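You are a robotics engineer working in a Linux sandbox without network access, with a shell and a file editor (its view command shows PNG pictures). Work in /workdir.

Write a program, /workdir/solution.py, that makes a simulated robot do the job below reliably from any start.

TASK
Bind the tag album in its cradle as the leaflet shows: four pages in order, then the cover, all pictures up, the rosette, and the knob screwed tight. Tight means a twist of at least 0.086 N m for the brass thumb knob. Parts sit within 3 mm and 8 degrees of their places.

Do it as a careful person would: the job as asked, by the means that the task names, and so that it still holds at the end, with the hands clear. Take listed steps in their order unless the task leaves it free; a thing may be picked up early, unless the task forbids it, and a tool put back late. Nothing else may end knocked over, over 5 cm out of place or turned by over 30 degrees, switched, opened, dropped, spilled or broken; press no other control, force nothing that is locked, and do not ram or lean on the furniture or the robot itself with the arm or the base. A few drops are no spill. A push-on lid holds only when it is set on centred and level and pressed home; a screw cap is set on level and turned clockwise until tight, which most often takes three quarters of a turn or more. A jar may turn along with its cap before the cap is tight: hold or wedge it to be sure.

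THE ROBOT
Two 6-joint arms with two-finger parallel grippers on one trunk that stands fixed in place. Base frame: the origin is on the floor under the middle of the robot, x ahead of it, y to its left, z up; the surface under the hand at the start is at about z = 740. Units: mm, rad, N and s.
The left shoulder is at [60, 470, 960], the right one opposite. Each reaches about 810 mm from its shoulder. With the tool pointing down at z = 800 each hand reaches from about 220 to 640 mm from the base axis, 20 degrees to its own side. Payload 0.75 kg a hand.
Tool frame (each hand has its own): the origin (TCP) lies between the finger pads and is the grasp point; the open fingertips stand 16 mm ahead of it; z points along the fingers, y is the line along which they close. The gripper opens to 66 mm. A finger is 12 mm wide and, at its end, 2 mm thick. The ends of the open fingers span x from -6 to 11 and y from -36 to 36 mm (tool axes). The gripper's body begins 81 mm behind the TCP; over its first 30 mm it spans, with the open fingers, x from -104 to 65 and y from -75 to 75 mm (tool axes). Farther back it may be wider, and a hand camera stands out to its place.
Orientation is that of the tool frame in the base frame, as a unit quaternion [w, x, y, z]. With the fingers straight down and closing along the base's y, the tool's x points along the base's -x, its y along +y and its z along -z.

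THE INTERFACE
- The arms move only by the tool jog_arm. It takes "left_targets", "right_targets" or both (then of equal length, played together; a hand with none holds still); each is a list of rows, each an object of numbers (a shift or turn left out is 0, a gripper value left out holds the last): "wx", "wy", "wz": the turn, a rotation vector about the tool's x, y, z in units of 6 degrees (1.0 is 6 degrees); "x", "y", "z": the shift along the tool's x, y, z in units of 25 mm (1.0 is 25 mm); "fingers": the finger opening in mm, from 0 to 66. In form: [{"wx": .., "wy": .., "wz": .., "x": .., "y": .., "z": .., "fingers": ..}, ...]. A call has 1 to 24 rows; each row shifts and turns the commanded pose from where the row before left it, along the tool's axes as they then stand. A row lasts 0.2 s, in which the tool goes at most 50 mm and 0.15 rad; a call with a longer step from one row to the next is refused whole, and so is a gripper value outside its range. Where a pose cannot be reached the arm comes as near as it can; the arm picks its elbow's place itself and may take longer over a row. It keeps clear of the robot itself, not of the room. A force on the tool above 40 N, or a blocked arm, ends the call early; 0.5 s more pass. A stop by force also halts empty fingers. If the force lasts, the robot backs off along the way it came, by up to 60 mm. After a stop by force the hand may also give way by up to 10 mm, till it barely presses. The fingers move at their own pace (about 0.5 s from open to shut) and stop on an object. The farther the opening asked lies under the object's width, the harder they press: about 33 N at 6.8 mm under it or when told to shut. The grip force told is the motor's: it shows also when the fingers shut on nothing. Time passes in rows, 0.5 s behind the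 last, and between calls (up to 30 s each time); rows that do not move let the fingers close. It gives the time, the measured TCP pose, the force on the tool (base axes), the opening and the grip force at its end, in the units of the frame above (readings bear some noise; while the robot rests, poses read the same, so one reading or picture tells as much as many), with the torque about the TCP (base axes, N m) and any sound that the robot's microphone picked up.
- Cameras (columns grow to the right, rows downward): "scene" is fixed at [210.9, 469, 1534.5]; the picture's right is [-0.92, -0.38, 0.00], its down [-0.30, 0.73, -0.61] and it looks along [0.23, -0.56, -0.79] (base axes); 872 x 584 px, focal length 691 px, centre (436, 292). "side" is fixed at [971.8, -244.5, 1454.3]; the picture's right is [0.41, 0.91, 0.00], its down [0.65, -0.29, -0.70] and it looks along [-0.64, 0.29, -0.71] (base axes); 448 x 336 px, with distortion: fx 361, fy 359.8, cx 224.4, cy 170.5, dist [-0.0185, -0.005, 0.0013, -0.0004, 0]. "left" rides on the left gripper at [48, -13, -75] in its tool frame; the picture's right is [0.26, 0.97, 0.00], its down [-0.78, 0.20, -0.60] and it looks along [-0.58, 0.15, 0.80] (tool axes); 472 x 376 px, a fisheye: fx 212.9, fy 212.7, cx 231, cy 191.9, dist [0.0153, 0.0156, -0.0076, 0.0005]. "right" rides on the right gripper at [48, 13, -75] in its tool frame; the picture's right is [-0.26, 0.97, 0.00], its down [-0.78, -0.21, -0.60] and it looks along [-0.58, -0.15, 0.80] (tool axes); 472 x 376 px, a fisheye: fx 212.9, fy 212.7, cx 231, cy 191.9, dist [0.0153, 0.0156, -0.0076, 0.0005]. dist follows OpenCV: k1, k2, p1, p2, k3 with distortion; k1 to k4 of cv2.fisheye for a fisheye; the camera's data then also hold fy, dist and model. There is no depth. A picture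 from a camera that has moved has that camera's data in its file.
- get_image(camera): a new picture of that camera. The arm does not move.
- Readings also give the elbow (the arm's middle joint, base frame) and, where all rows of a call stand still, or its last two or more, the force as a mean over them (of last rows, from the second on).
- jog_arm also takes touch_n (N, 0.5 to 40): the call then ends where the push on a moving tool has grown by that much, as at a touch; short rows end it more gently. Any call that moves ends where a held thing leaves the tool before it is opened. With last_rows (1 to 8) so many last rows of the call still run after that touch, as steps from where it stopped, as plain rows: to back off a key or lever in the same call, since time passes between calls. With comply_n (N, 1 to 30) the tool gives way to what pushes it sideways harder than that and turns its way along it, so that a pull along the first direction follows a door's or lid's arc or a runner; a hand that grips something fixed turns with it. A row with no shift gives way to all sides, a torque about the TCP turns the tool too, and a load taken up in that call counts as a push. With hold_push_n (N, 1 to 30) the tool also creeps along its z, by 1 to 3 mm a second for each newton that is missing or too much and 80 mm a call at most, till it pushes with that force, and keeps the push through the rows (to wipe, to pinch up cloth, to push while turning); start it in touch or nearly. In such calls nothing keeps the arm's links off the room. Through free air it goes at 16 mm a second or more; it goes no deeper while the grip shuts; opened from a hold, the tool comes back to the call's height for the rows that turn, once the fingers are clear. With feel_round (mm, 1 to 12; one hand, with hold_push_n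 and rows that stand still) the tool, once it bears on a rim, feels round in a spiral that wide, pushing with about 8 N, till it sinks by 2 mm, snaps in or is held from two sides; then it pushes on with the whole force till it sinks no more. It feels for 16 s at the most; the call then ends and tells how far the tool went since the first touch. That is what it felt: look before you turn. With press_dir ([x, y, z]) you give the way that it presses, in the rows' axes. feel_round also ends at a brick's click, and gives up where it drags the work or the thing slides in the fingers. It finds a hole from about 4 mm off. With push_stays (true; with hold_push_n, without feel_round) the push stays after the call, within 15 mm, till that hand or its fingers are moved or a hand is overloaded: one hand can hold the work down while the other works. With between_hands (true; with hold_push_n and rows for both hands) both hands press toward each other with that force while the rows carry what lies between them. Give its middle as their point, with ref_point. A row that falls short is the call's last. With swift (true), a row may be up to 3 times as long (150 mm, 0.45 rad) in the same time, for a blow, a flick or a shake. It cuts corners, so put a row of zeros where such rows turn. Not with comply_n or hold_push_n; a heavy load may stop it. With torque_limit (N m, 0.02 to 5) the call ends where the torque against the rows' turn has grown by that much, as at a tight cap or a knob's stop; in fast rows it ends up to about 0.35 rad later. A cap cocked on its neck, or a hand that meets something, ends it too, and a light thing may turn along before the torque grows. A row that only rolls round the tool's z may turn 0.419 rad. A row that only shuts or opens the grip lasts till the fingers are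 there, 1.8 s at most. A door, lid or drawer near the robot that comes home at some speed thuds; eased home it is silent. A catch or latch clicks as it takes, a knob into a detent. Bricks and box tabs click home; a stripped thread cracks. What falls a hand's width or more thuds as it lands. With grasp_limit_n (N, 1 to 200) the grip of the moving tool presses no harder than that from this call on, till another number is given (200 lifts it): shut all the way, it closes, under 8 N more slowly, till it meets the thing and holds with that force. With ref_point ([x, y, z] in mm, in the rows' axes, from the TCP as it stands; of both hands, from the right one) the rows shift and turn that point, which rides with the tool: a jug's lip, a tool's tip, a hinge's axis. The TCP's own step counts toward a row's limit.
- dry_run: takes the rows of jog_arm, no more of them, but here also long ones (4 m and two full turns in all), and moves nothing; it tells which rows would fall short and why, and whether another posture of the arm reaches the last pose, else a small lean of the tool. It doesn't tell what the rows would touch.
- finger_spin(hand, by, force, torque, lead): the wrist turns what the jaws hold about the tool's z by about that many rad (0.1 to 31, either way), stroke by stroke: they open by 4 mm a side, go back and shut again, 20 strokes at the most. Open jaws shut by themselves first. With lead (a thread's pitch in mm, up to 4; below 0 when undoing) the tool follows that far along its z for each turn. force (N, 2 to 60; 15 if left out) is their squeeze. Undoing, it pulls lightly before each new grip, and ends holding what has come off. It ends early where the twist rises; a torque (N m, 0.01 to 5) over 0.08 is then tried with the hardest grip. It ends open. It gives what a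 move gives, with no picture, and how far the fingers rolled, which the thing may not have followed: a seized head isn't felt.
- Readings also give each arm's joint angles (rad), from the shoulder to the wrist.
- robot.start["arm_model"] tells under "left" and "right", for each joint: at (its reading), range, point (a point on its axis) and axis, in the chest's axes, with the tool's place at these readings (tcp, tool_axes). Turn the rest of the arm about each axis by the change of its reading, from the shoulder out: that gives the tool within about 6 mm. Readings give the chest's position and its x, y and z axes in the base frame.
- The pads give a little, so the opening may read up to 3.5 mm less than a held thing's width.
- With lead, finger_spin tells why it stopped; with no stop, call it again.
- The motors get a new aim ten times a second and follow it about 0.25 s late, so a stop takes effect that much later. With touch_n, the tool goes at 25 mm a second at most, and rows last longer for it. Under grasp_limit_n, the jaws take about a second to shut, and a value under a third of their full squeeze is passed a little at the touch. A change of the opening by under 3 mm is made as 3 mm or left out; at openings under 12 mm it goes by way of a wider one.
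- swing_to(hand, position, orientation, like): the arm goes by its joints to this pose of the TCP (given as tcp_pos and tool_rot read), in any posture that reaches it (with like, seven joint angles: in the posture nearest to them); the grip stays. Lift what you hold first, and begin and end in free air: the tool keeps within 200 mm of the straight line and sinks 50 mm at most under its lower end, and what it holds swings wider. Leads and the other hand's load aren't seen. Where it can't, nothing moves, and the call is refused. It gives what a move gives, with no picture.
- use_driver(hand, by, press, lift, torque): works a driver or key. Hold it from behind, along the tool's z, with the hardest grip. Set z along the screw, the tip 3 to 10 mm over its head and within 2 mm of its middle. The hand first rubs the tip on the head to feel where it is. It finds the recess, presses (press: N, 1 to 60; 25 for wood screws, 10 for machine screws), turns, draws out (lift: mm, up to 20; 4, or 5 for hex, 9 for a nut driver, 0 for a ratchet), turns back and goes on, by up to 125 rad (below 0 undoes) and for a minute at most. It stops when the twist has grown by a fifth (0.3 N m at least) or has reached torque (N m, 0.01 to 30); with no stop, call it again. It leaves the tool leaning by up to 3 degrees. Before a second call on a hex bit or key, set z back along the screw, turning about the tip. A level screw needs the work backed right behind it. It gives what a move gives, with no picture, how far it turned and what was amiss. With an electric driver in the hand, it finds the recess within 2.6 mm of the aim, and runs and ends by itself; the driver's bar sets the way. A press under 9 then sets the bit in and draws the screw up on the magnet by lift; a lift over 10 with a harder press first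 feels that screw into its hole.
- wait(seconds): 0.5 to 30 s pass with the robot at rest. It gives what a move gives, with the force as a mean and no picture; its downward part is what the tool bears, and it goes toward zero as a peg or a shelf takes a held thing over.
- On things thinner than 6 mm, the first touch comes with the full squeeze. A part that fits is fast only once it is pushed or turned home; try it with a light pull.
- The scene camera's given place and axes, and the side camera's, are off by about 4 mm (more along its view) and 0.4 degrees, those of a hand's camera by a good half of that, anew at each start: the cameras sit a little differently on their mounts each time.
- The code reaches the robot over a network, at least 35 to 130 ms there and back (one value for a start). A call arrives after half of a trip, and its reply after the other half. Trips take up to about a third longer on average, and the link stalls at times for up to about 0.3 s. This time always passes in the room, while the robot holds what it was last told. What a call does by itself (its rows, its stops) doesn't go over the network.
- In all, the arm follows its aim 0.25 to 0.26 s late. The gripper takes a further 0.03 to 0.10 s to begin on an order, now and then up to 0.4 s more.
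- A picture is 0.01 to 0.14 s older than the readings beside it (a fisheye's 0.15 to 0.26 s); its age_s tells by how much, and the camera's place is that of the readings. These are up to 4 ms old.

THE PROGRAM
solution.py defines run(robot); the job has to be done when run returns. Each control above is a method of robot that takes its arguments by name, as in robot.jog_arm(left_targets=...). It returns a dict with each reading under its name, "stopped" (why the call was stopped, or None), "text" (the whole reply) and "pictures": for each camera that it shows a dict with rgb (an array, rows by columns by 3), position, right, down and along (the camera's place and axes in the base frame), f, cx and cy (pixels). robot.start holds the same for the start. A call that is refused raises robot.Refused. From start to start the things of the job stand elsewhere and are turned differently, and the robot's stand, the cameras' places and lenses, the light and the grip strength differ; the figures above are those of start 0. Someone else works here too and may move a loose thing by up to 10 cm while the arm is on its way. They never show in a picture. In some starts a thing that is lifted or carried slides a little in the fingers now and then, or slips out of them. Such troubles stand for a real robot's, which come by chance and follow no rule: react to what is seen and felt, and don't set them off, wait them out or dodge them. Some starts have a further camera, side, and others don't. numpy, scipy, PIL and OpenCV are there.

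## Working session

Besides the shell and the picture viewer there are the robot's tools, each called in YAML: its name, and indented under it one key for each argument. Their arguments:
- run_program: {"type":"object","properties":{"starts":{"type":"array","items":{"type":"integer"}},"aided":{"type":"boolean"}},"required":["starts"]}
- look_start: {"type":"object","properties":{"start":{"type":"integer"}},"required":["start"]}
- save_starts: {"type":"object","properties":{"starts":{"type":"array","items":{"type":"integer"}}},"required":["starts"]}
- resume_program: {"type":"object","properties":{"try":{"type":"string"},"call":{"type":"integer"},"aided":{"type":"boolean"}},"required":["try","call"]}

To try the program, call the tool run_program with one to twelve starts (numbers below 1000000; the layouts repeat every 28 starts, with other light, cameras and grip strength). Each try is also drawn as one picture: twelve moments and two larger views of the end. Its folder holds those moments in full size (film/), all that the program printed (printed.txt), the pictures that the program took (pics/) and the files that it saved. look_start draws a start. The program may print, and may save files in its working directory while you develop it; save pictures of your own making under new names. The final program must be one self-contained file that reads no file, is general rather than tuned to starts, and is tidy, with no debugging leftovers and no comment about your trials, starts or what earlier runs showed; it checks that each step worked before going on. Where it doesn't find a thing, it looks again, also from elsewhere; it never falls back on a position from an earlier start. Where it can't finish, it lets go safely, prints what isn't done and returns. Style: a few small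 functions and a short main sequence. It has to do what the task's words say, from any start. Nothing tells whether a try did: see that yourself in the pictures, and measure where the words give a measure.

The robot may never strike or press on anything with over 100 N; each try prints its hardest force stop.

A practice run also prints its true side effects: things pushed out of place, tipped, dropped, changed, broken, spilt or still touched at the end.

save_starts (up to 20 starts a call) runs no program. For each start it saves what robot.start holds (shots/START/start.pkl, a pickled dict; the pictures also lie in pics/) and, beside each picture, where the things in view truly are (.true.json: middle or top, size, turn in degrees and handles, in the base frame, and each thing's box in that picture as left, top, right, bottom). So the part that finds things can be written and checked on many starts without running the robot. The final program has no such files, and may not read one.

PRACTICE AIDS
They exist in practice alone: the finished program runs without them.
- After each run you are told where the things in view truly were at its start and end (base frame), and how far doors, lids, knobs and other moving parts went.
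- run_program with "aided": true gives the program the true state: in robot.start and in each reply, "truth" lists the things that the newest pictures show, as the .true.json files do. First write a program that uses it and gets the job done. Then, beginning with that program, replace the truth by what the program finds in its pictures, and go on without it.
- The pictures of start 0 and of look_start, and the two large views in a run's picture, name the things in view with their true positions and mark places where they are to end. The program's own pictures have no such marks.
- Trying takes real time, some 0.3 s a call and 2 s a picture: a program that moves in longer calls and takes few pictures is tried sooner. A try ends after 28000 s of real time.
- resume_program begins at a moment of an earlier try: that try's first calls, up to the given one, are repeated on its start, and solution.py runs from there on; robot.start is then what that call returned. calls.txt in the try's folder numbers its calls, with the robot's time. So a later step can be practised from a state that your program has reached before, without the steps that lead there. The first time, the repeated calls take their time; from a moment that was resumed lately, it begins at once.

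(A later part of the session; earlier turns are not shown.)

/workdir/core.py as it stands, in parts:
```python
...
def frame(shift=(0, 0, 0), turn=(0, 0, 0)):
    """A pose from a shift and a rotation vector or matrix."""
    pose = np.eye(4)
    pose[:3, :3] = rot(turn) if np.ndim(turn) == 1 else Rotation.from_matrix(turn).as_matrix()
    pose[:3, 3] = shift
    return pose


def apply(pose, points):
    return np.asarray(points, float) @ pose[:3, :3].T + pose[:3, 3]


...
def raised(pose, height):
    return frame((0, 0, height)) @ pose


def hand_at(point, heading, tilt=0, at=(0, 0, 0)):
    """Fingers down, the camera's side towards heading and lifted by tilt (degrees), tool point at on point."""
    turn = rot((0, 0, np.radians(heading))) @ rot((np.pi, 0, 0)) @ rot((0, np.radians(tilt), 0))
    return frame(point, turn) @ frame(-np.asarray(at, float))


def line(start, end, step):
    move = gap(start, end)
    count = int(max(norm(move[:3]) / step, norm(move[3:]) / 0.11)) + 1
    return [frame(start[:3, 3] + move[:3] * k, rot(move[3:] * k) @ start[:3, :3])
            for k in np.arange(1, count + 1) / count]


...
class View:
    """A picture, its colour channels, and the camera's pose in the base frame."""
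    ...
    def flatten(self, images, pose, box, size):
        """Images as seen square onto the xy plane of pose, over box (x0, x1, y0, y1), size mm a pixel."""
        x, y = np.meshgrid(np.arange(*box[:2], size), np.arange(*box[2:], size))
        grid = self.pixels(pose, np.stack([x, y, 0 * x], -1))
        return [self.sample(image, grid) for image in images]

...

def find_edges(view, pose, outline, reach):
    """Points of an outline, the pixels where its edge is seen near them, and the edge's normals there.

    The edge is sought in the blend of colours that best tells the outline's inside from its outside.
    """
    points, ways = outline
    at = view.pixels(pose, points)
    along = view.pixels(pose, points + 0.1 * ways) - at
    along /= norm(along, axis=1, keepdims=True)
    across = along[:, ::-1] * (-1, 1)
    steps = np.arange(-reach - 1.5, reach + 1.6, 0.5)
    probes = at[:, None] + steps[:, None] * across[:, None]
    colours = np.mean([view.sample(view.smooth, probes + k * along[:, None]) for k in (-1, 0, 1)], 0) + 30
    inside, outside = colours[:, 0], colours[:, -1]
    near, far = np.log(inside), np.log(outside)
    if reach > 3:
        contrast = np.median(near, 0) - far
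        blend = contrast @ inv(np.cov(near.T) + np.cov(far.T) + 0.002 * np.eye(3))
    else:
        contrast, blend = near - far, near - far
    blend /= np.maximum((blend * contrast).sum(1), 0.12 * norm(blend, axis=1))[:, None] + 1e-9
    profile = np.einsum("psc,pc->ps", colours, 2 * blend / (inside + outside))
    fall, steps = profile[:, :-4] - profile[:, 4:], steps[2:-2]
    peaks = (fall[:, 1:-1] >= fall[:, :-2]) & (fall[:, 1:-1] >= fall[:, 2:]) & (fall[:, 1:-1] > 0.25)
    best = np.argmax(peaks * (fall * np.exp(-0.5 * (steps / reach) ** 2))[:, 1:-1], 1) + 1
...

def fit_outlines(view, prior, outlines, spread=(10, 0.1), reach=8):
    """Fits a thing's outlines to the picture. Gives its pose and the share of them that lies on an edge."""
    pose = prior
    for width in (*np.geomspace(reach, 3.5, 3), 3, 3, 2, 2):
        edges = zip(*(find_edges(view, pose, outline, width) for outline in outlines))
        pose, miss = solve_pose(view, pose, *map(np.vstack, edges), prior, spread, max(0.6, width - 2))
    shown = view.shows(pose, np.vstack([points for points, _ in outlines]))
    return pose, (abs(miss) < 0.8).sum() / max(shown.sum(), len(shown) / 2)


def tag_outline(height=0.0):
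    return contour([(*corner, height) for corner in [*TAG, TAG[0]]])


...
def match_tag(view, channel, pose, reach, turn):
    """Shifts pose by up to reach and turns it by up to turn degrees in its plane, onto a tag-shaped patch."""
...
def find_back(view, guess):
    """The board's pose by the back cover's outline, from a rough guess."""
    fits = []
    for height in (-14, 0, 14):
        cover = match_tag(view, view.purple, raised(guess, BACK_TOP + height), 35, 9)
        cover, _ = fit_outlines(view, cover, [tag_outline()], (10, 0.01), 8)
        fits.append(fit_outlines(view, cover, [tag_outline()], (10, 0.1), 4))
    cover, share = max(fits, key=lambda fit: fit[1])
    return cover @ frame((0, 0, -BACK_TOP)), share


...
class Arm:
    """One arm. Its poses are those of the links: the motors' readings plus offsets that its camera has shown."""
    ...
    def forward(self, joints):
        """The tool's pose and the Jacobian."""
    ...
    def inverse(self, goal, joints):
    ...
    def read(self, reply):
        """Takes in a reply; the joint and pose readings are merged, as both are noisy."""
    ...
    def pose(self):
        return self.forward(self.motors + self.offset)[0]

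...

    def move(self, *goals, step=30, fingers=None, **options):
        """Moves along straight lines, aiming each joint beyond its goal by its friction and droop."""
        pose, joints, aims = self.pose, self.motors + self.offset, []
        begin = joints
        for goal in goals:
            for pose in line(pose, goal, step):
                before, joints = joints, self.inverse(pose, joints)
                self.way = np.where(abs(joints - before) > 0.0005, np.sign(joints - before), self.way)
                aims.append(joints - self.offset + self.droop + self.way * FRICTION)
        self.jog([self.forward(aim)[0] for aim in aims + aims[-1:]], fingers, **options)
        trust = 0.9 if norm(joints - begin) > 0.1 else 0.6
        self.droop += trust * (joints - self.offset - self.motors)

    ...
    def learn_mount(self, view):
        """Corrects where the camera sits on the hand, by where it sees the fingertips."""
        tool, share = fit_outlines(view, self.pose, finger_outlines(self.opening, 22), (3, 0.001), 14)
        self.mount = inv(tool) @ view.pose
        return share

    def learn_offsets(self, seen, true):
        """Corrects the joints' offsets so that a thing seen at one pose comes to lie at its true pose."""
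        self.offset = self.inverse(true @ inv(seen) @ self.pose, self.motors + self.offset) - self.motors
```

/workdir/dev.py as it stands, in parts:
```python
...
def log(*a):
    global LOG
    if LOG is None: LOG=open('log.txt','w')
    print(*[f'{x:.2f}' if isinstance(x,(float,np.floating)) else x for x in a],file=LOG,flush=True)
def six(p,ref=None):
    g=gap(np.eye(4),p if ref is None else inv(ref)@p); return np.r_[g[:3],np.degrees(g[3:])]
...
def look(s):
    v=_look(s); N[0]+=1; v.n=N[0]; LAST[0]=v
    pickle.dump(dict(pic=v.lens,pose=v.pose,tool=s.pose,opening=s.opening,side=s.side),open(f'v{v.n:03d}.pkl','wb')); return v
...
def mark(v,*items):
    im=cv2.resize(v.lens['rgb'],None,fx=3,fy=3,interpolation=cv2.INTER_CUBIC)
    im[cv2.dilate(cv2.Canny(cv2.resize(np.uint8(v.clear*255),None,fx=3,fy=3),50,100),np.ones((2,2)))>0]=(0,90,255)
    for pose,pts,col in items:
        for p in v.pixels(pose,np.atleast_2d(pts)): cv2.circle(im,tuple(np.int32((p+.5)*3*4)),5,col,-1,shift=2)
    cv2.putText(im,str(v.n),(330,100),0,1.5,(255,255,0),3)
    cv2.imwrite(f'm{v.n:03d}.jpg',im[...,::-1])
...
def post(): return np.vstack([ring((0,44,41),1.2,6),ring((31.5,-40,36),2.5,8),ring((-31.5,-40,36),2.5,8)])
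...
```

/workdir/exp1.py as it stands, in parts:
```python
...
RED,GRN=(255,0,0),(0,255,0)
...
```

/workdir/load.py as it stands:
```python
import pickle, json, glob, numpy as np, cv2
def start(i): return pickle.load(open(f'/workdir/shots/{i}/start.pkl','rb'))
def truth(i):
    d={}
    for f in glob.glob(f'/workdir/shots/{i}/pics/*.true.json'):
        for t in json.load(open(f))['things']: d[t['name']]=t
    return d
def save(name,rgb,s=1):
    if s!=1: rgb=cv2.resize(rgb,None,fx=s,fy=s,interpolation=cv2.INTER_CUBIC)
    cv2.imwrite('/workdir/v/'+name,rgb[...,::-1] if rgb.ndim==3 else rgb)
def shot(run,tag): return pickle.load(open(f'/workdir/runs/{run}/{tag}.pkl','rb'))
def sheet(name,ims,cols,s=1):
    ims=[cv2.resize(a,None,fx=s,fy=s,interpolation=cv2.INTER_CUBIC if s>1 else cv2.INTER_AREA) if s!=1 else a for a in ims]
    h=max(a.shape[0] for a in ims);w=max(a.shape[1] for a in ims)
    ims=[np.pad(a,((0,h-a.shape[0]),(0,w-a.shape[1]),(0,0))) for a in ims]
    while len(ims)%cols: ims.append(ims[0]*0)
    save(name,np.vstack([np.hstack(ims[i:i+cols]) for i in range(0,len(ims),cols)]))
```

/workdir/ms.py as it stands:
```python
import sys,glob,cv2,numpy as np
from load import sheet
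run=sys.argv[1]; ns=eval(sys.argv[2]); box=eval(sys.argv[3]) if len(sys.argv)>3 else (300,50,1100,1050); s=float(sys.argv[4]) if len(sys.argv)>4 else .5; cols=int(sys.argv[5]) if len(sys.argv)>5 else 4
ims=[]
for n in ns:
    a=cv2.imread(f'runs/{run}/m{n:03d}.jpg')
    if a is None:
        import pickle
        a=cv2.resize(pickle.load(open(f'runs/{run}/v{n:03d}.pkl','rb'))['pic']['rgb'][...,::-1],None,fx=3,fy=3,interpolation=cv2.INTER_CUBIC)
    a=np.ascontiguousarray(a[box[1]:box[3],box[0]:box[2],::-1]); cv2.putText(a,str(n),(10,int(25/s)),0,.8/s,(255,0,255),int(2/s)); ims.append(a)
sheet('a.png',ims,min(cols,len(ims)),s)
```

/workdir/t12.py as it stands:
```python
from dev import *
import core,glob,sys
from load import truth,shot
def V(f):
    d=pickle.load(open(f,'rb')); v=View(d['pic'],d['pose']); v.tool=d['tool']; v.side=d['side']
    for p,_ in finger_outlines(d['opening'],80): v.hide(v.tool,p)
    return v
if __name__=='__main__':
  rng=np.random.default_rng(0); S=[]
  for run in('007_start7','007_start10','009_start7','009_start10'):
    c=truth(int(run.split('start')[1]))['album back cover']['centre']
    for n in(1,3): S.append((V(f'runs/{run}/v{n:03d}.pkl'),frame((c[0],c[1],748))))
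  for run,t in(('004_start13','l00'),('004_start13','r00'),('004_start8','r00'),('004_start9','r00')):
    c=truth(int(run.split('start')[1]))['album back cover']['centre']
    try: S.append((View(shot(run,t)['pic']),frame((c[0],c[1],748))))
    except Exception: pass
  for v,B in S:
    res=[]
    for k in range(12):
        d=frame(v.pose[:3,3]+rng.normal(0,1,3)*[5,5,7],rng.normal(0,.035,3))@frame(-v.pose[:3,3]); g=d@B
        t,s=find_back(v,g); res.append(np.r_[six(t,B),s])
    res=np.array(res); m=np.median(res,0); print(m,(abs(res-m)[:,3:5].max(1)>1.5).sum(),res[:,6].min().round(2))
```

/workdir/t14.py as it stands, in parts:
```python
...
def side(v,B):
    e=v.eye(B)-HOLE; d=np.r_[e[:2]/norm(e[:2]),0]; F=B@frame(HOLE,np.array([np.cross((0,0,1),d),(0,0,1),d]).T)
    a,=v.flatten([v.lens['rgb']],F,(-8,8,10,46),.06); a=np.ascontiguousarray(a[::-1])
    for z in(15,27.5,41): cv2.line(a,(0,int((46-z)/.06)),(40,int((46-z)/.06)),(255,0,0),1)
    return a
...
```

```bash
cd /workdir; cat runs/015_start13/log.txt | tail -1 | cut -c380-900; python3 -c "
from load import *
for i in range(20):
    t=truth(i); s=start(i); c=t['album back cover']['centre']; k=t.get('brass thumb knob',{}).get('centre',[0,0,0])
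    print(i,c[:2],np.subtract(k,c)[:2],list(s['pictures']),s['left_tcp_pos'],s['right_tcp_pos'],np.round(s['pictures']['scene']['position']))
"
```

```text
ow a turn about the tool's z of", 'chest position', 'chest axes', 'truth', 'pictures'])
0 [494.0, -15.0] [-63.  47.] ['scene', 'right', 'left', 'side'] [267.9, 112.7, 1074.9] [318.9, -154.9, 1038.8] [ 211.  469. 1534.]
1 [494.0, -115.0] [-127.   44.] ['scene', 'right', 'left', 'side'] [351.9, 37.8, 992.9] [323.4, -265.8, 1085.4] [ -80.  356. 1866.]
2 [494.0, -65.0] [-62. -48.] ['scene', 'right', 'left', 'side'] [284.4, 57.1, 1044.2] [413.7, -257.7, 1022.9] [ 366.  614. 1375.]
3 [494.0, -15.0] [-72.  73.] ['scene', 'right', 'left', 'side'] [345.3, 78.9, 1036.9] [418.2, -262.9, 990.0] [ 398.  524. 1528.]
4 [544.0, -15.0] [-109.   -2.] ['scene', 'right', 'left', 'side'] [349.5, 685.7, 955.1] [371.9, -191.4, 1027.3] [  86.  674. 1712.]
5 [544.0, -115.0] [-90. -11.] ['scene', 'right', 'left', 'side'] [353.8, 12.3, 992.3] [414.1, -310.0, 1034.8] [ 967.  300. 1440.]
6 [494.0, -115.0] [-70.  81.] ['scene', 'right', 'left', 'side'] [350.4, 50.3, 966.5] [377.0, -280.9, 1040.8] [ 496.  472. 1487.]
7 [444.0, -15.0] [-56.  83.] ['scene', 'right', 'left', 'side'] [337.4, 107.4, 1031.5] [321.9, -147.9, 1029.2] [ 128.  902. 1602.]
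8 [494.0, -65.0] [-3. 86.] ['scene', 'right', 'left', 'side'] [402.0, 115.1, 966.7] [333.3, -253.5, 1057.2] [ 714.  511. 1420.]
9 [494.0, -65.0] [-75.  91.] ['scene', 'right', 'left', 'side'] [350.2, 52.9, 966.1] [447.5, -333.5, 1019.9] [ 740.  450. 1457.]
10 [444.0, 35.0] [-113.  -15.] ['scene', 'right', 'left', 'side'] [339.3, 101.2, 999.8] [321.2, -149.7, 1041.3] [  56. 1015. 1557.]
11 [544.0, 35.0] [-87.   7.] ['scene', 'right', 'left', 'side'] [316.2, 160.4, 1077.1] [329.3, -130.4, 995.3] [ 333.  715. 1358.]
12 [494.0, -15.0] [-105.  -16.] ['scene', 'right', 'left', 'side'] [399.2, 123.7, 967.0] [431.8, -277.7, 1016.7] [ 272.  937. 1622.]
13 [444.0, -15.0] [-19.  94.] ['scene', 'right', 'left', 'side'] [275.7, 91.0, 1064.0] [260.4, -127.2, 1077.7] [ 159.  599. 1426.]
14 [544.0, 35.0] [-18.  89.] ['scene', 'right', 'left', 'side'] [318.7, 723.3, 996.0] [335.6, -111.7, 1017.0] [ 333. -449. 1585.]
15 [494.0, -15.0] [-125.   42.] ['scene', 'right', 'left', 'side'] [271.2, 102.5, 1073.8] [356.8, -218.5, 1036.3] [ 158.  564. 1512.]
16 [544.0, -15.0] [-93.  86.] ['scene', 'right', 'left', 'side'] [325.7, 139.9, 1009.3] [324.5, -141.5, 1046.2] [ 805. -368. 1541.]
17 [444.0, 35.0] [-57.  19.] ['scene', 'right', 'left', 'side'] [264.2, 120.9, 1070.7] [366.7, -199.7, 995.0] [ 376.  688. 1384.]
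18 [544.0, 35.0] [-83.  85.] ['scene', 'right', 'left', 'side'] [323.2, 144.1, 1035.3] [337.6, -106.7, 996.5] [  59.  932. 1594.]
19 [544.0, -65.0] [-9. 91.] ['scene', 'right', 'left', 'side'] [276.5, 87.6, 1086.2] [367.0, -246.9, 1004.6] [ 156.  505. 1469.]
```

```bash
cd /workdir; python3 -c "
from load import *
sheet('a.png',[start(i)['pictures']['scene']['rgb'] for i in (1,2,4,5,6,9,11,12,14)],3,.6)"
```

```text
(no output)
```

View /workdir/v/a.png

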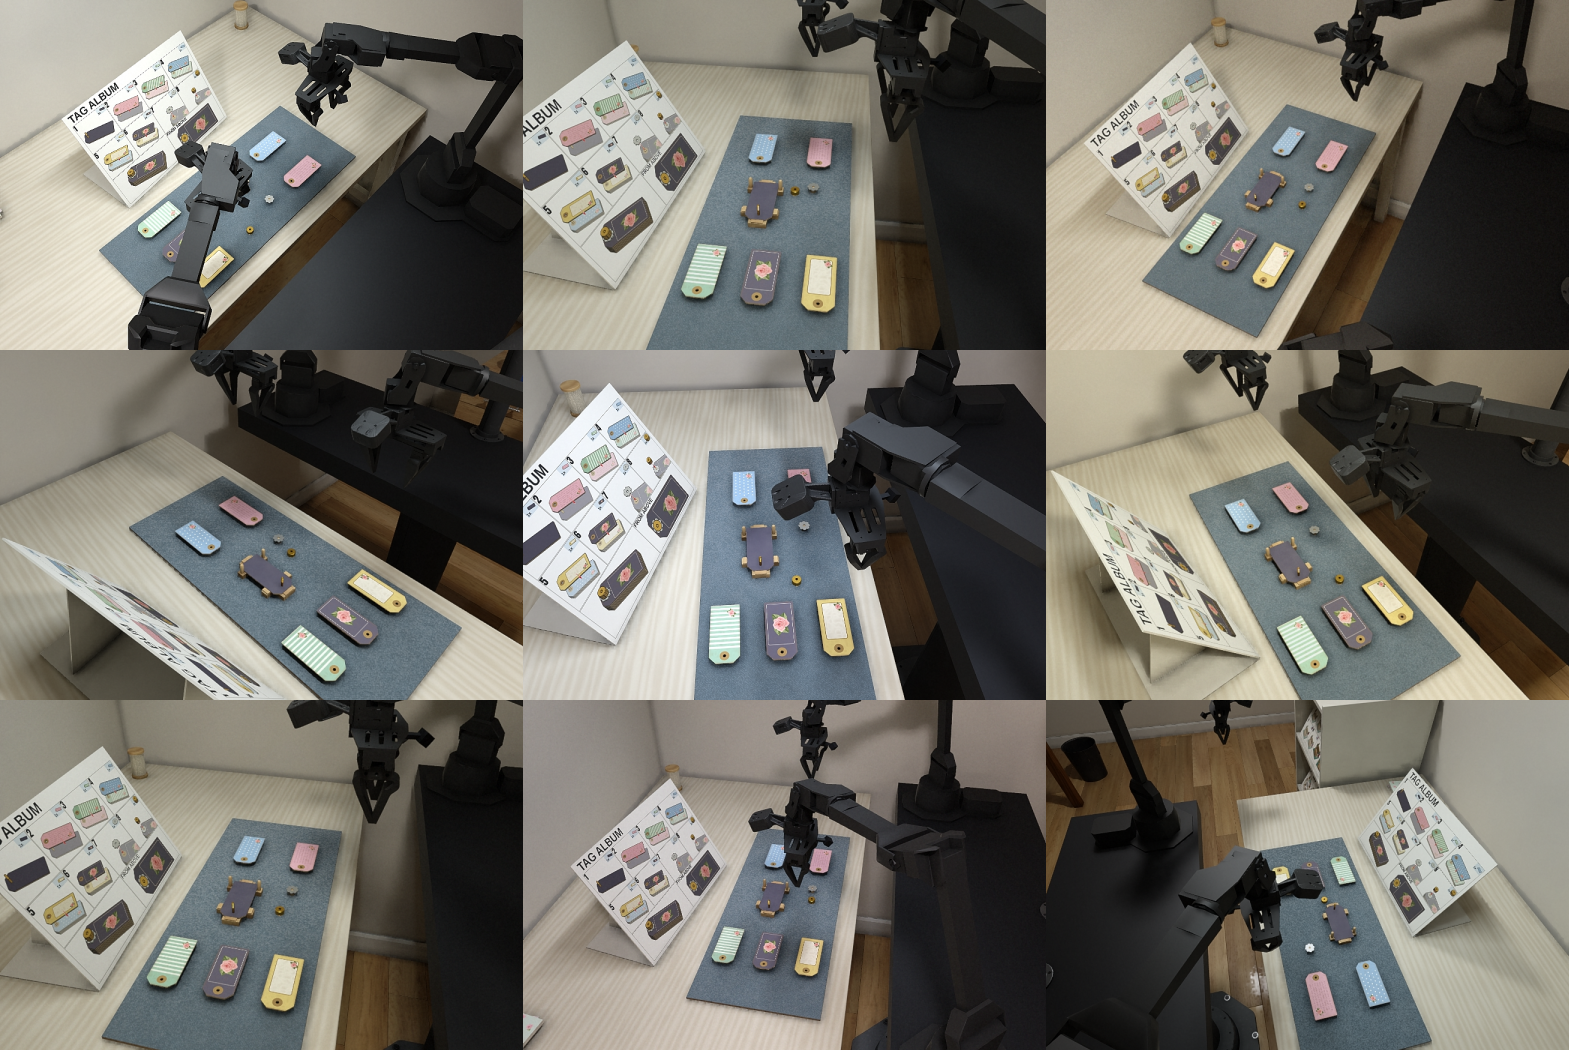

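```bash
cd /workdir; cat > t15.py <<'E'
from dev import *
from load import start
class Rb: pass
r=Rb(); r.start=start(5); R=Arm(r,'right'); L=Arm(r,'left')
def ok(a,p):
    try:
        q=a.motors
        for s in line(a.pose,p,60): q=a.inverse(s,q)
        return q
    except Trouble: return None
print(R.limits.T)
for h,t in((90,20),(60,20),(45,20),(45,25),(45,30),(60,30),(45,40)):
    row=[]
    for c in((544,35),(544,-115),(494,35),(444,35),(444,-115),(440,15)):
        B=frame((*c,748)); qs=[ok(R,B@hand_at(p,h,t)) for p in((-45,0,15),(-45,0,70),(-15,-15,105),(0,0,65))]
        row.append(' '.join('---' if q is None else '%.1f'%q[2] for q in qs))
    print(h,t,' | '.join(row))
E
python3 t15.py
```

```text
[[-3.1 -1.8  0.  -3.1 -1.8 -3.1]
 [ 3.1  1.2  3.1  3.1  2.2  3.1]]
90 20 --- --- --- --- | 1.2 1.2 1.1 0.9 | 0.7 0.7 0.5 --- | 1.0 1.0 0.9 0.7 | 1.7 1.7 1.6 1.5 | 1.2 1.2 1.1 0.9
60 20 --- 0.4 --- --- | 1.4 1.4 1.2 1.1 | 0.9 0.9 0.7 0.5 | 1.1 1.1 1.0 0.9 | 1.8 1.8 1.7 1.6 | 1.3 1.3 1.2 1.1
45 20 --- --- --- --- | 1.4 1.4 1.3 1.2 | --- --- --- --- | --- --- --- --- | --- --- --- --- | --- --- --- ---
45 25 --- --- --- --- | 1.5 1.5 1.4 1.3 | --- --- --- --- | --- --- --- --- | --- --- --- --- | --- --- --- ---
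45 30 --- --- --- --- | 1.6 1.6 1.5 1.4 | --- --- --- --- | --- --- --- --- | --- --- 1.9 1.8 | --- --- --- ---
60 30 0.9 0.9 0.7 --- | 1.5 1.5 1.4 1.3 | 1.1 1.1 1.1 0.9 | 1.3 1.3 1.3 1.2 | 1.9 1.9 1.8 1.8 | 1.5 1.4 1.4 1.3
45 40 --- --- --- --- | 1.7 1.7 1.6 1.5 | --- --- --- --- | --- --- --- --- | --- 2.1 2.0 1.9 | --- --- --- ---
```

```bash
cd /workdir; cat > solution.py <<'E'
import sys; sys.path.insert(0,'/workdir')
from exp1 import *
def run(robot):
    R=Arm(robot,'right'); L=Arm(robot,'left')
    def tru():
        r=robot.get_image(camera='scene'); T={t['name']:t for t in r['truth']}; log('      ',[(t['name'][6:13],t['centre'],t['yaw']) for t in r['truth'] if 'board' in t['name'] or 'back' in t['name'] or 'yellow' in t['name']]); return T
    L.move(frame((330,560,1000),L.pose[:3,:3]))
    R.learn_mount(R.look())
    c=tru()['album back cover']['centre']; B=frame((c[0],c[1],748))
    R.move(B@hand_at((-15,-25,105),70,30)); a=R.look(); seen,share=find_back(a,B); log('A',six(seen,B),share); mark(a,(seen,tag_outline(BACK_TOP)[0],RED),(seen,post(),GRN))
    R.learn_offsets(seen,B)
    tip=(-1.3,0,16); G=lambda x,y,z:B@hand_at((x,y,z),70,30,tip)
    def st(tag): log(tag,apply(inv(B)@R.pose,tip),R.reply['right_force'],R.reply['stopped'])
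    R.move(G(-50,0,45),fingers=0); a=R.look(); seen,share=find_back(a,B); log('B',six(seen,B),share); mark(a,(seen,tag_outline(BACK_TOP)[0],RED),(seen,post(),GRN))
    R.move(G(-50,0,10),step=10); st('hover')
    R.move(G(-50,0,0),step=5); st('touch'); c0=R.command; R.look()
    d=np.array([-104,130,0.]); d/=norm(d)
    try:
      for depth in (8,16,24):
        R.jog([raised(c0,-depth)]*2); st(f'press{depth}')
        R.jog([frame(d*5*k)@raised(c0,-depth) for k in range(1,9)]); st('drag'); tru(); c0=frame(d*40)@c0; R.look()
    except Trouble as e: log(e); st('stop')
    R.jog([raised(R.forward(R.motors)[0],10),raised(R.forward(R.motors)[0],60)]); tru()
E
```

```text
(no output)
```

run_program:
  starts: [5]
  aided: true

```text
start 5: the program ran to its end; ended at 31 s after 28 calls; force stops 1, the hardest at 40 N; side effects: none; picture: runs/016_start5/film.png
truly, at the start (base frame, mm): pink tag page middle [439.0, -305.0, 759.0], turned -90.0 degrees; green tag page middle [614.0, 75.0, 759.0], turned -90.0 degrees; blue tag page middle [574.0, -305.0, 759.0], turned -90.0 degrees; yellow tag page middle [414.0, 75.0, 759.0], turned -90.0 degrees; album front cover middle [514.0, 75.0, 759.0], turned -90.0 degrees; rosette washer middle [444.0, -175.0, 759.0], turned -90.0 degrees; brass thumb knob middle [454.0, -126.0, 753.0], turned 38.0 degrees; album project board middle [514.0, -115.0, 762.0], turned -90.0 degrees; album back cover middle [544.0, -115.0, 774.0], turned -90.0 degrees
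truly, at the end (base frame, mm): pink tag page middle [438.0, -299.0, 759.0], turned -90.0 degrees; green tag page middle [613.0, 80.0, 759.0], turned -90.0 degrees; blue tag page middle [573.0, -300.0, 759.0], turned -90.0 degrees; yellow tag page middle [413.0, 81.0, 759.0], turned -90.0 degrees; album front cover middle [513.0, 80.0, 759.0], turned -90.0 degrees; rosette washer middle [443.0, -169.0, 759.0], turned -90.0 degrees; brass thumb knob middle [452.0, -120.0, 753.0], turned 38.0 degrees; album project board middle [512.0, -110.0, 762.0], turned -90.0 degrees; album back cover middle [543.0, -110.0, 774.0], turned -90.0 degrees; album leaflet middle [834.0, -94.0, 873.0], turned -81.0 degrees
```

```bash
cd /workdir; cat runs/016_start5/log.txt | cut -c1-250; cat runs/016_start5/printed.txt | tail
```

```text
       [(' tag pa', [414.0, 75.0, 759.0], -90.0), ('back co', [544.0, -115.0, 774.0], -90.0), ('project', [514.0, -115.0, 762.0], -90.0)]
A [ 0.3 -0.7  2.3  2.9  0.8 -1.5] 0.83
B [-1.8  4.1  0.3  1.3 -0.3  1.6] 0.76
hover [-48.4   0.3  14. ] [-8.5, -6.9, 5.3] None
touch [-48.5   2.3   2.6] [-4.1, -2.0, 3.4] None
press8 [-48.4   3.3   0.8] [-8.1, -7.0, 11.9] None
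drag [-57.9  25.9   1.5] [8.2, -4.4, 13.4] None
       [(' tag pa', [414.0, 77.0, 759.0], -90.0), ('project', [514.0, -113.0, 762.0], -90.0), ('back co', [544.0, -113.0, 774.0], -90.0)]
press16 [-60.4  30.5   1.4] [-3.3, -10.3, 18.0] None
drag [-76.3  55.6   1.8] [2.7, -12.7, 17.3] None
       [(' tag pa', [413.0, 80.0, 759.0], -90.0), ('project', [513.0, -111.0, 762.0], -90.0), ('back co', [543.0, -111.0, 774.0], -90.0)]
press24 [-79.3  60.8   1.8] [-5.6, -16.7, 22.7] None
stopped in row 6 (right hand): the force on the tool passed its limit at 40 N (the readings are from after the stop); the commanded pose is now the measured one
stop [-82.8  70.8   2.5] [-0.8, 0.9, 0.5] stopped in row 6 (right hand): the force on the tool passed its limit at 40 N (the readings are from after the stop); the commanded pose is now the measured one
       [(' tag pa', [413.0, 81.0, 759.0], -90.0), ('project', [512.0, -110.0, 762.0], -90.0), ('back co', [543.0, -110.0, 774.0], -90.0)]
```

```bash
cd /workdir; cat >> t15.py <<'E'
print()
for t in (20,30,35,40):
  for a,h in((R,90),(L,-90)):
    row=[]
    for c in((544,35),(544,-15),(544,-65),(544,-115),(494,-15),(440,15)):
        B=frame((*c,748)); qs=[ok(a,B@hand_at(p,h,t)) for p in((0,0,18),(0,0,65),(0,-h/4,105))]
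        row.append(' '.join('---' if q is None else '%.1f'%q[2] for q in qs))
    print(a.side[0],t,' | '.join(row))
E
python3 t15.py | tail -8; ls runs/009_start7 | head -30; python3 ms.py 009_start7 "[2,4]" "(250,50,1150,1000)" .85 2
```

```text
r 20 --- --- --- | --- --- --- | 0.7 0.6 0.8 | 1.0 0.9 1.0 | 0.8 0.8 0.9 | 0.9 0.9 1.0
l 20 --- --- 0.5 | --- --- --- | --- --- --- | --- --- --- | --- 0.4 0.6 | 1.1 1.1 1.2
r 30 --- --- --- | --- 0.5 0.6 | 0.9 0.9 0.9 | 1.1 1.1 1.1 | 1.0 1.0 1.1 | 1.1 1.1 1.2
l 30 0.7 0.7 0.8 | --- --- --- | --- --- --- | --- --- --- | 0.8 0.8 0.9 | 1.3 1.3 1.3
r 35 --- --- --- | 0.6 0.6 0.8 | 0.9 0.9 1.0 | 1.1 1.1 1.2 | 1.0 1.0 1.1 | 1.2 1.2 1.3
l 35 0.8 0.8 0.9 | --- --- 0.5 | --- --- --- | --- --- --- | 0.9 0.9 1.0 | 1.3 1.3 1.4
r 40 --- --- 0.4 | 0.7 0.7 0.9 | 1.0 1.0 1.1 | 1.2 1.2 1.2 | 1.1 1.1 1.2 | 1.3 1.3 1.3
l 40 0.8 0.9 1.0 | --- --- 0.7 | --- --- --- | --- --- --- | 1.0 1.0 1.1 | 1.4 1.4 1.5
calls.txt
film
film.png
log.txt
m001.jpg
m002.jpg
m003.jpg
pics
printed.txt
solution.py
v001.pkl
v002.pkl
v003.pkl
v004.pkl[ WARN:0@0.026] global loadsave.cpp:275 findDecoder imread_('runs/009_start7/m004.jpg'): can't open/read file: check file path/integrity
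```

View /workdir/v/a.png

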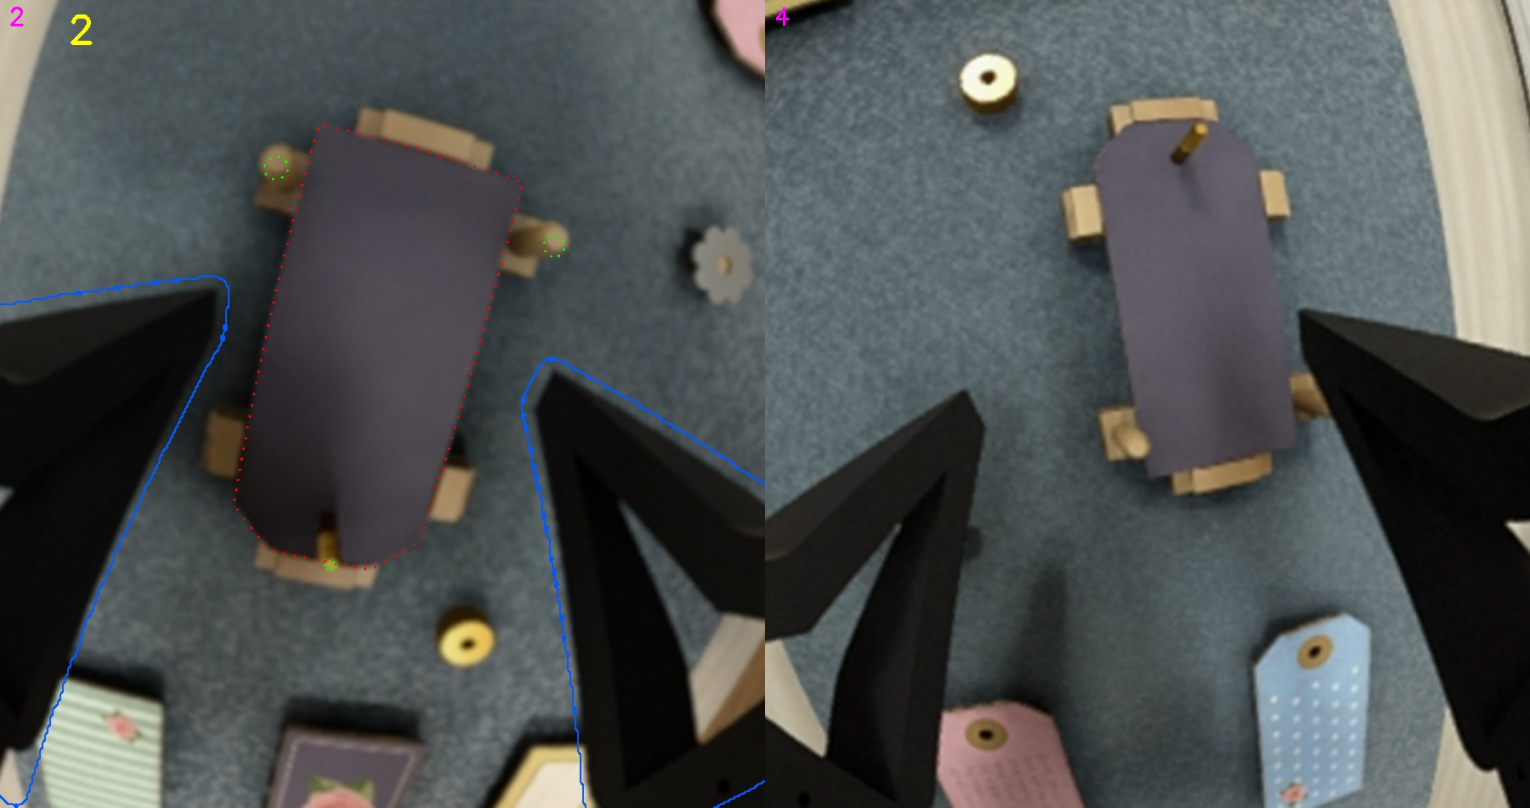

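```bash
cd /workdir; python3 - <<'E'
s=open('core.py').read()
s=s.replace("def find_edges(view, pose, outline, reach):","def find_edges(view, pose, outline, reach, by_hue=True):")
s=s.replace("    if reach > 3:\n","    if by_hue:\n")
s=s.replace("def fit_outlines(view, prior, outlines, spread=(10, 0.1), reach=8):","def fit_outlines(view, prior, outlines, spread=(10, 0.1), reach=8, dark=False):")
s=s.replace("""    for width in (*np.geomspace(reach, 3.5, 3), 3, 3, 2, 2):
        edges = zip(*(find_edges(view, pose, outline, width) for outline in outlines))""","""    for width in (*np.geomspace(reach, 3.5, 3), 3, 3, 2, 2):
        edges = zip(*(find_edges(view, pose, outline, width, dark or width > 3) for outline in outlines))""")
s=s.replace("[tag_outline()], (10, 0.01), 8)","[tag_outline()], (10, 0.01), 8, True)").replace("[tag_outline()], (10, 0.1), 4))","[tag_outline()], (10, 0.1), 4, True))")
s=s.replace("def move(self, *goals, step=30, fingers=None, **options):","def move(self, *goals, step=30, fingers=None, learn=True, **options):")
s=s.replace("        self.droop += trust * (joints","        self.droop += learn * trust * (joints")
open('core.py','w').write(s)
E
time python3 t12.py
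```

```text
[ 0.8  0.2  0.3 -0.6 -0.3 -0.3  0.9] 0 0.93
[ -2.  -11.   -1.7  -1.8   2.1   1.3   1. ] 0 0.99
[0.2 4.3 0.6 0.1 0.6 0.7 1. ] 0 0.96
[ 4.  -4.6 -3.  -1.  -1.2  3.6  1. ] 1 0.98
[ 0.6  0.1  0.9 -0.6  1.4 -0.3  1. ] 1 0.95
[ -3.2 -11.   -1.9  -2.8   2.    1.3   1. ] 0 1.0
[ 0.3  3.2  1.  -0.4  0.5  1.1  1. ] 0 0.99
[ 2.7 -6.7 -5.7 -2.5 -0.9  3.3  1. ] 0 0.98
[-7.8 -6.4  8.8 -3.1  5.7  5.3  0.9] 0 0.93
[ 2.7  8.7  6.8  2.2 -1.6  0.1  1. ] 0 0.98
[-0.9 -2.8 -7.4 -2.5 -0.4 -0.5  1. ] 0 0.96
[ 2.6  4.3  6.7  2.5  1.4 -5.9  1. ] 0 0.96
real	0m24.250s
user	0m23.419s
sys	0m0.693s
```

```bash
cd /workdir; cat > t16.py <<'E'
from dev import *
from load import *
ims=[]
for i in (0,3,5,8,10,13,16,18):
    s=start(i); t=truth(i); c=t['album back cover']['centre']; B=frame((c[0],c[1],748+12))
    for cam in('scene','side'):
        v=View(s['pictures'][cam]); im,=v.flatten([v.rgb],B,(-220,160,-380,380),2); ims.append(np.uint8(im))
sheet('a.png',ims,8,1)
E
python3 t16.py
```

```text
(no output)
```

View /workdir/v/a.png

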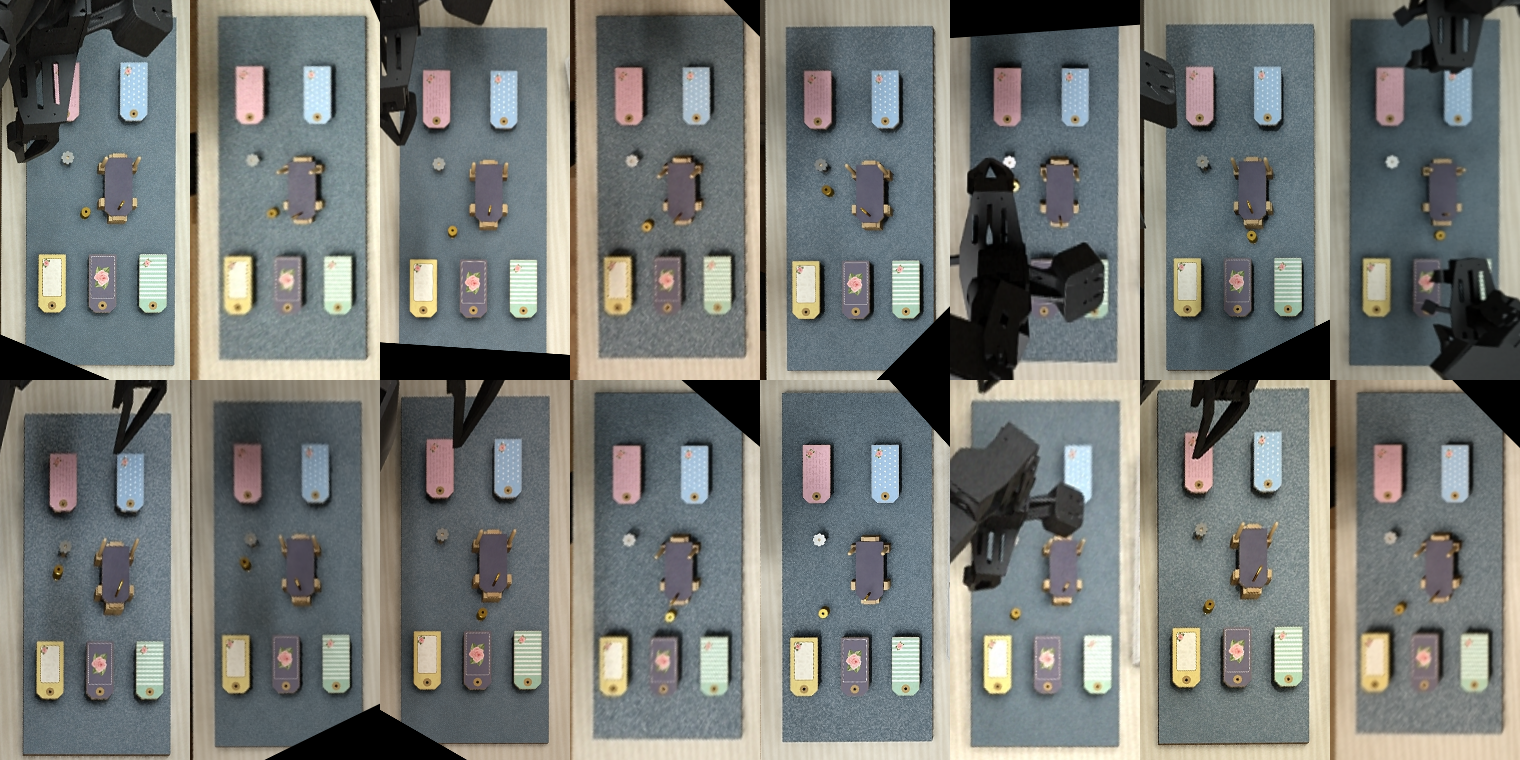

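```bash
cd /workdir; cat > t17.py <<'E'
from dev import *
from load import *
from t12 import V
import glob
np.set_printoptions(precision=2,suppress=True,linewidth=200)
def feat(rgb):
    l=np.log(rgb+12); r,g,b=np.moveaxis(l,-1,0); return np.stack([r-b,(r+b)/2-g,(r+g+b)/3],-1)
P={'pink':[(-105,-190,12.5),[(0,0),(10,-20),(-10,15)]],'green':[(70,190,12.5),[(0,0),(10,-20),(-10,15)]],'blue':[(30,-190,12.5),[(0,0),(10,-20),(-10,15)]],
'yellow':[(-130,190,12.5),[(17,40),(-17,40),(0,-52)]],'label':[(-130,190,12.5),[(0,0)]],'cover':[(-30,190,13),[(12,22),(-12,22),(0,-42)]],'rose':[(-30,190,13),[(0,-10)]],'back':[(0,0,15),[(0,0),(10,-30),(-10,10)]],
'rosette':[(-100,-60,12),[(7,0),(-7,0),(0,7),(0,-7)]],'wood':[(0,0,14),[(0,-63),(0,63)]],'table':[(0,0,-8),[(-200,0),(-200,100),(140,0)]],'mat':[(0,0,0),[(80,0),(-150,-300),(-150,80)]],'eyelet':[(-105,-146,12.5),[(5.5,0),(-5.5,0)]]}
D={}; M=[]
for i in range(20):
    s=start(i); t=truth(i); c=t['album back cover']['centre']; B=frame((c[0],c[1],748))
    k=t['brass thumb knob']['centre']; P['knob']=[(k[0]-c[0],k[1]-c[1],11),[(5,0),(-5,0),(0,5),(0,-5)]]
    for cam in('scene','side'):
        v=View(s['pictures'][cam])
        try:
            b=match_tag(v,v.purple,raised(B,15),20,0); b=raised(b,-15)
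        except Exception: continue
        im,=v.flatten([v.smooth],b,(-170,110,-300,300),3); im=im[im.mean(2)>50]; m=np.median(feat(im),0); M.append(m)
        for n,(o,ps) in P.items():
            x=[np.mean(v.flatten([v.smooth],b@frame(np.add(o,(*p,0))),(-2,2.1,-2,2.1) if n in('rosette','knob','wood','eyelet','yellow') else (-5,5.1,-5,5.1),1)[0],(0,1)) for p in ps]
            f=np.median(feat(np.array(x)),0)-m
            if np.median(x)>55: D.setdefault(n,[]).append(f)
print('mat abs',np.percentile(M,[0,50,100],axis=0).T.tolist())
for n,f in D.items(): print(n.ljust(8),len(f),*np.percentile(f,[7,50,93],axis=0).T)
E
python3 t17.py
```

```text
mat abs [[-0.2591123580932617, -0.13883435726165771, -0.008115768432617188], [-0.059505462646484375, -0.033098459243774414, -0.003078460693359375], [4.566992282867432, 4.855957984924316, 5.0015387535095215]]
pink     38 [0.24 0.33 0.4 ] [0.11 0.16 0.17] [-0.11  0.36  0.46]
green    38 [0.11 0.14 0.17] [-0.06 -0.05 -0.03] [0.53 0.58 0.65]
blue     40 [-0.12 -0.09 -0.06] [0.   0.01 0.01] [0.44 0.49 0.54]
yellow   37 [0.56 0.64 0.68] [-0.14 -0.13 -0.11] [0.3  0.43 0.48]
label    39 [0.21 0.25 0.3 ] [-0.    0.    0.01] [0.56 0.62 0.68]
cover    40 [0.08 0.1  0.14] [0.09 0.1  0.11] [-0.08  0.    0.04]
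rose     38 [0.43 0.52 0.58] [0.12 0.17 0.2 ] [0.35 0.4  0.44]
back     40 [0.04 0.06 0.09] [0.1  0.11 0.12] [-0.17 -0.1  -0.03]
rosette  40 [0.14 0.19 0.22] [-0.    0.01  0.02] [0.03 0.2  0.74]
wood     40 [0.44 0.52 0.59] [-0.04 -0.02 -0.  ] [0.09 0.25 0.34]
table    39 [0.27 0.28 0.31] [-0.01 -0.    0.01] [0.34 0.44 0.54]
mat      39 [-0.01  0.    0.02] [-0. -0.  0.] [-0.08 -0.01  0.07]
eyelet   39 [0.37 0.58 0.66] [-0.02  0.02  0.07] [-0.17  0.09  0.2 ]
knob     40 [0.68 0.98 1.22] [-0.29 -0.21 -0.16] [-0.4  -0.17  0.3 ]
```

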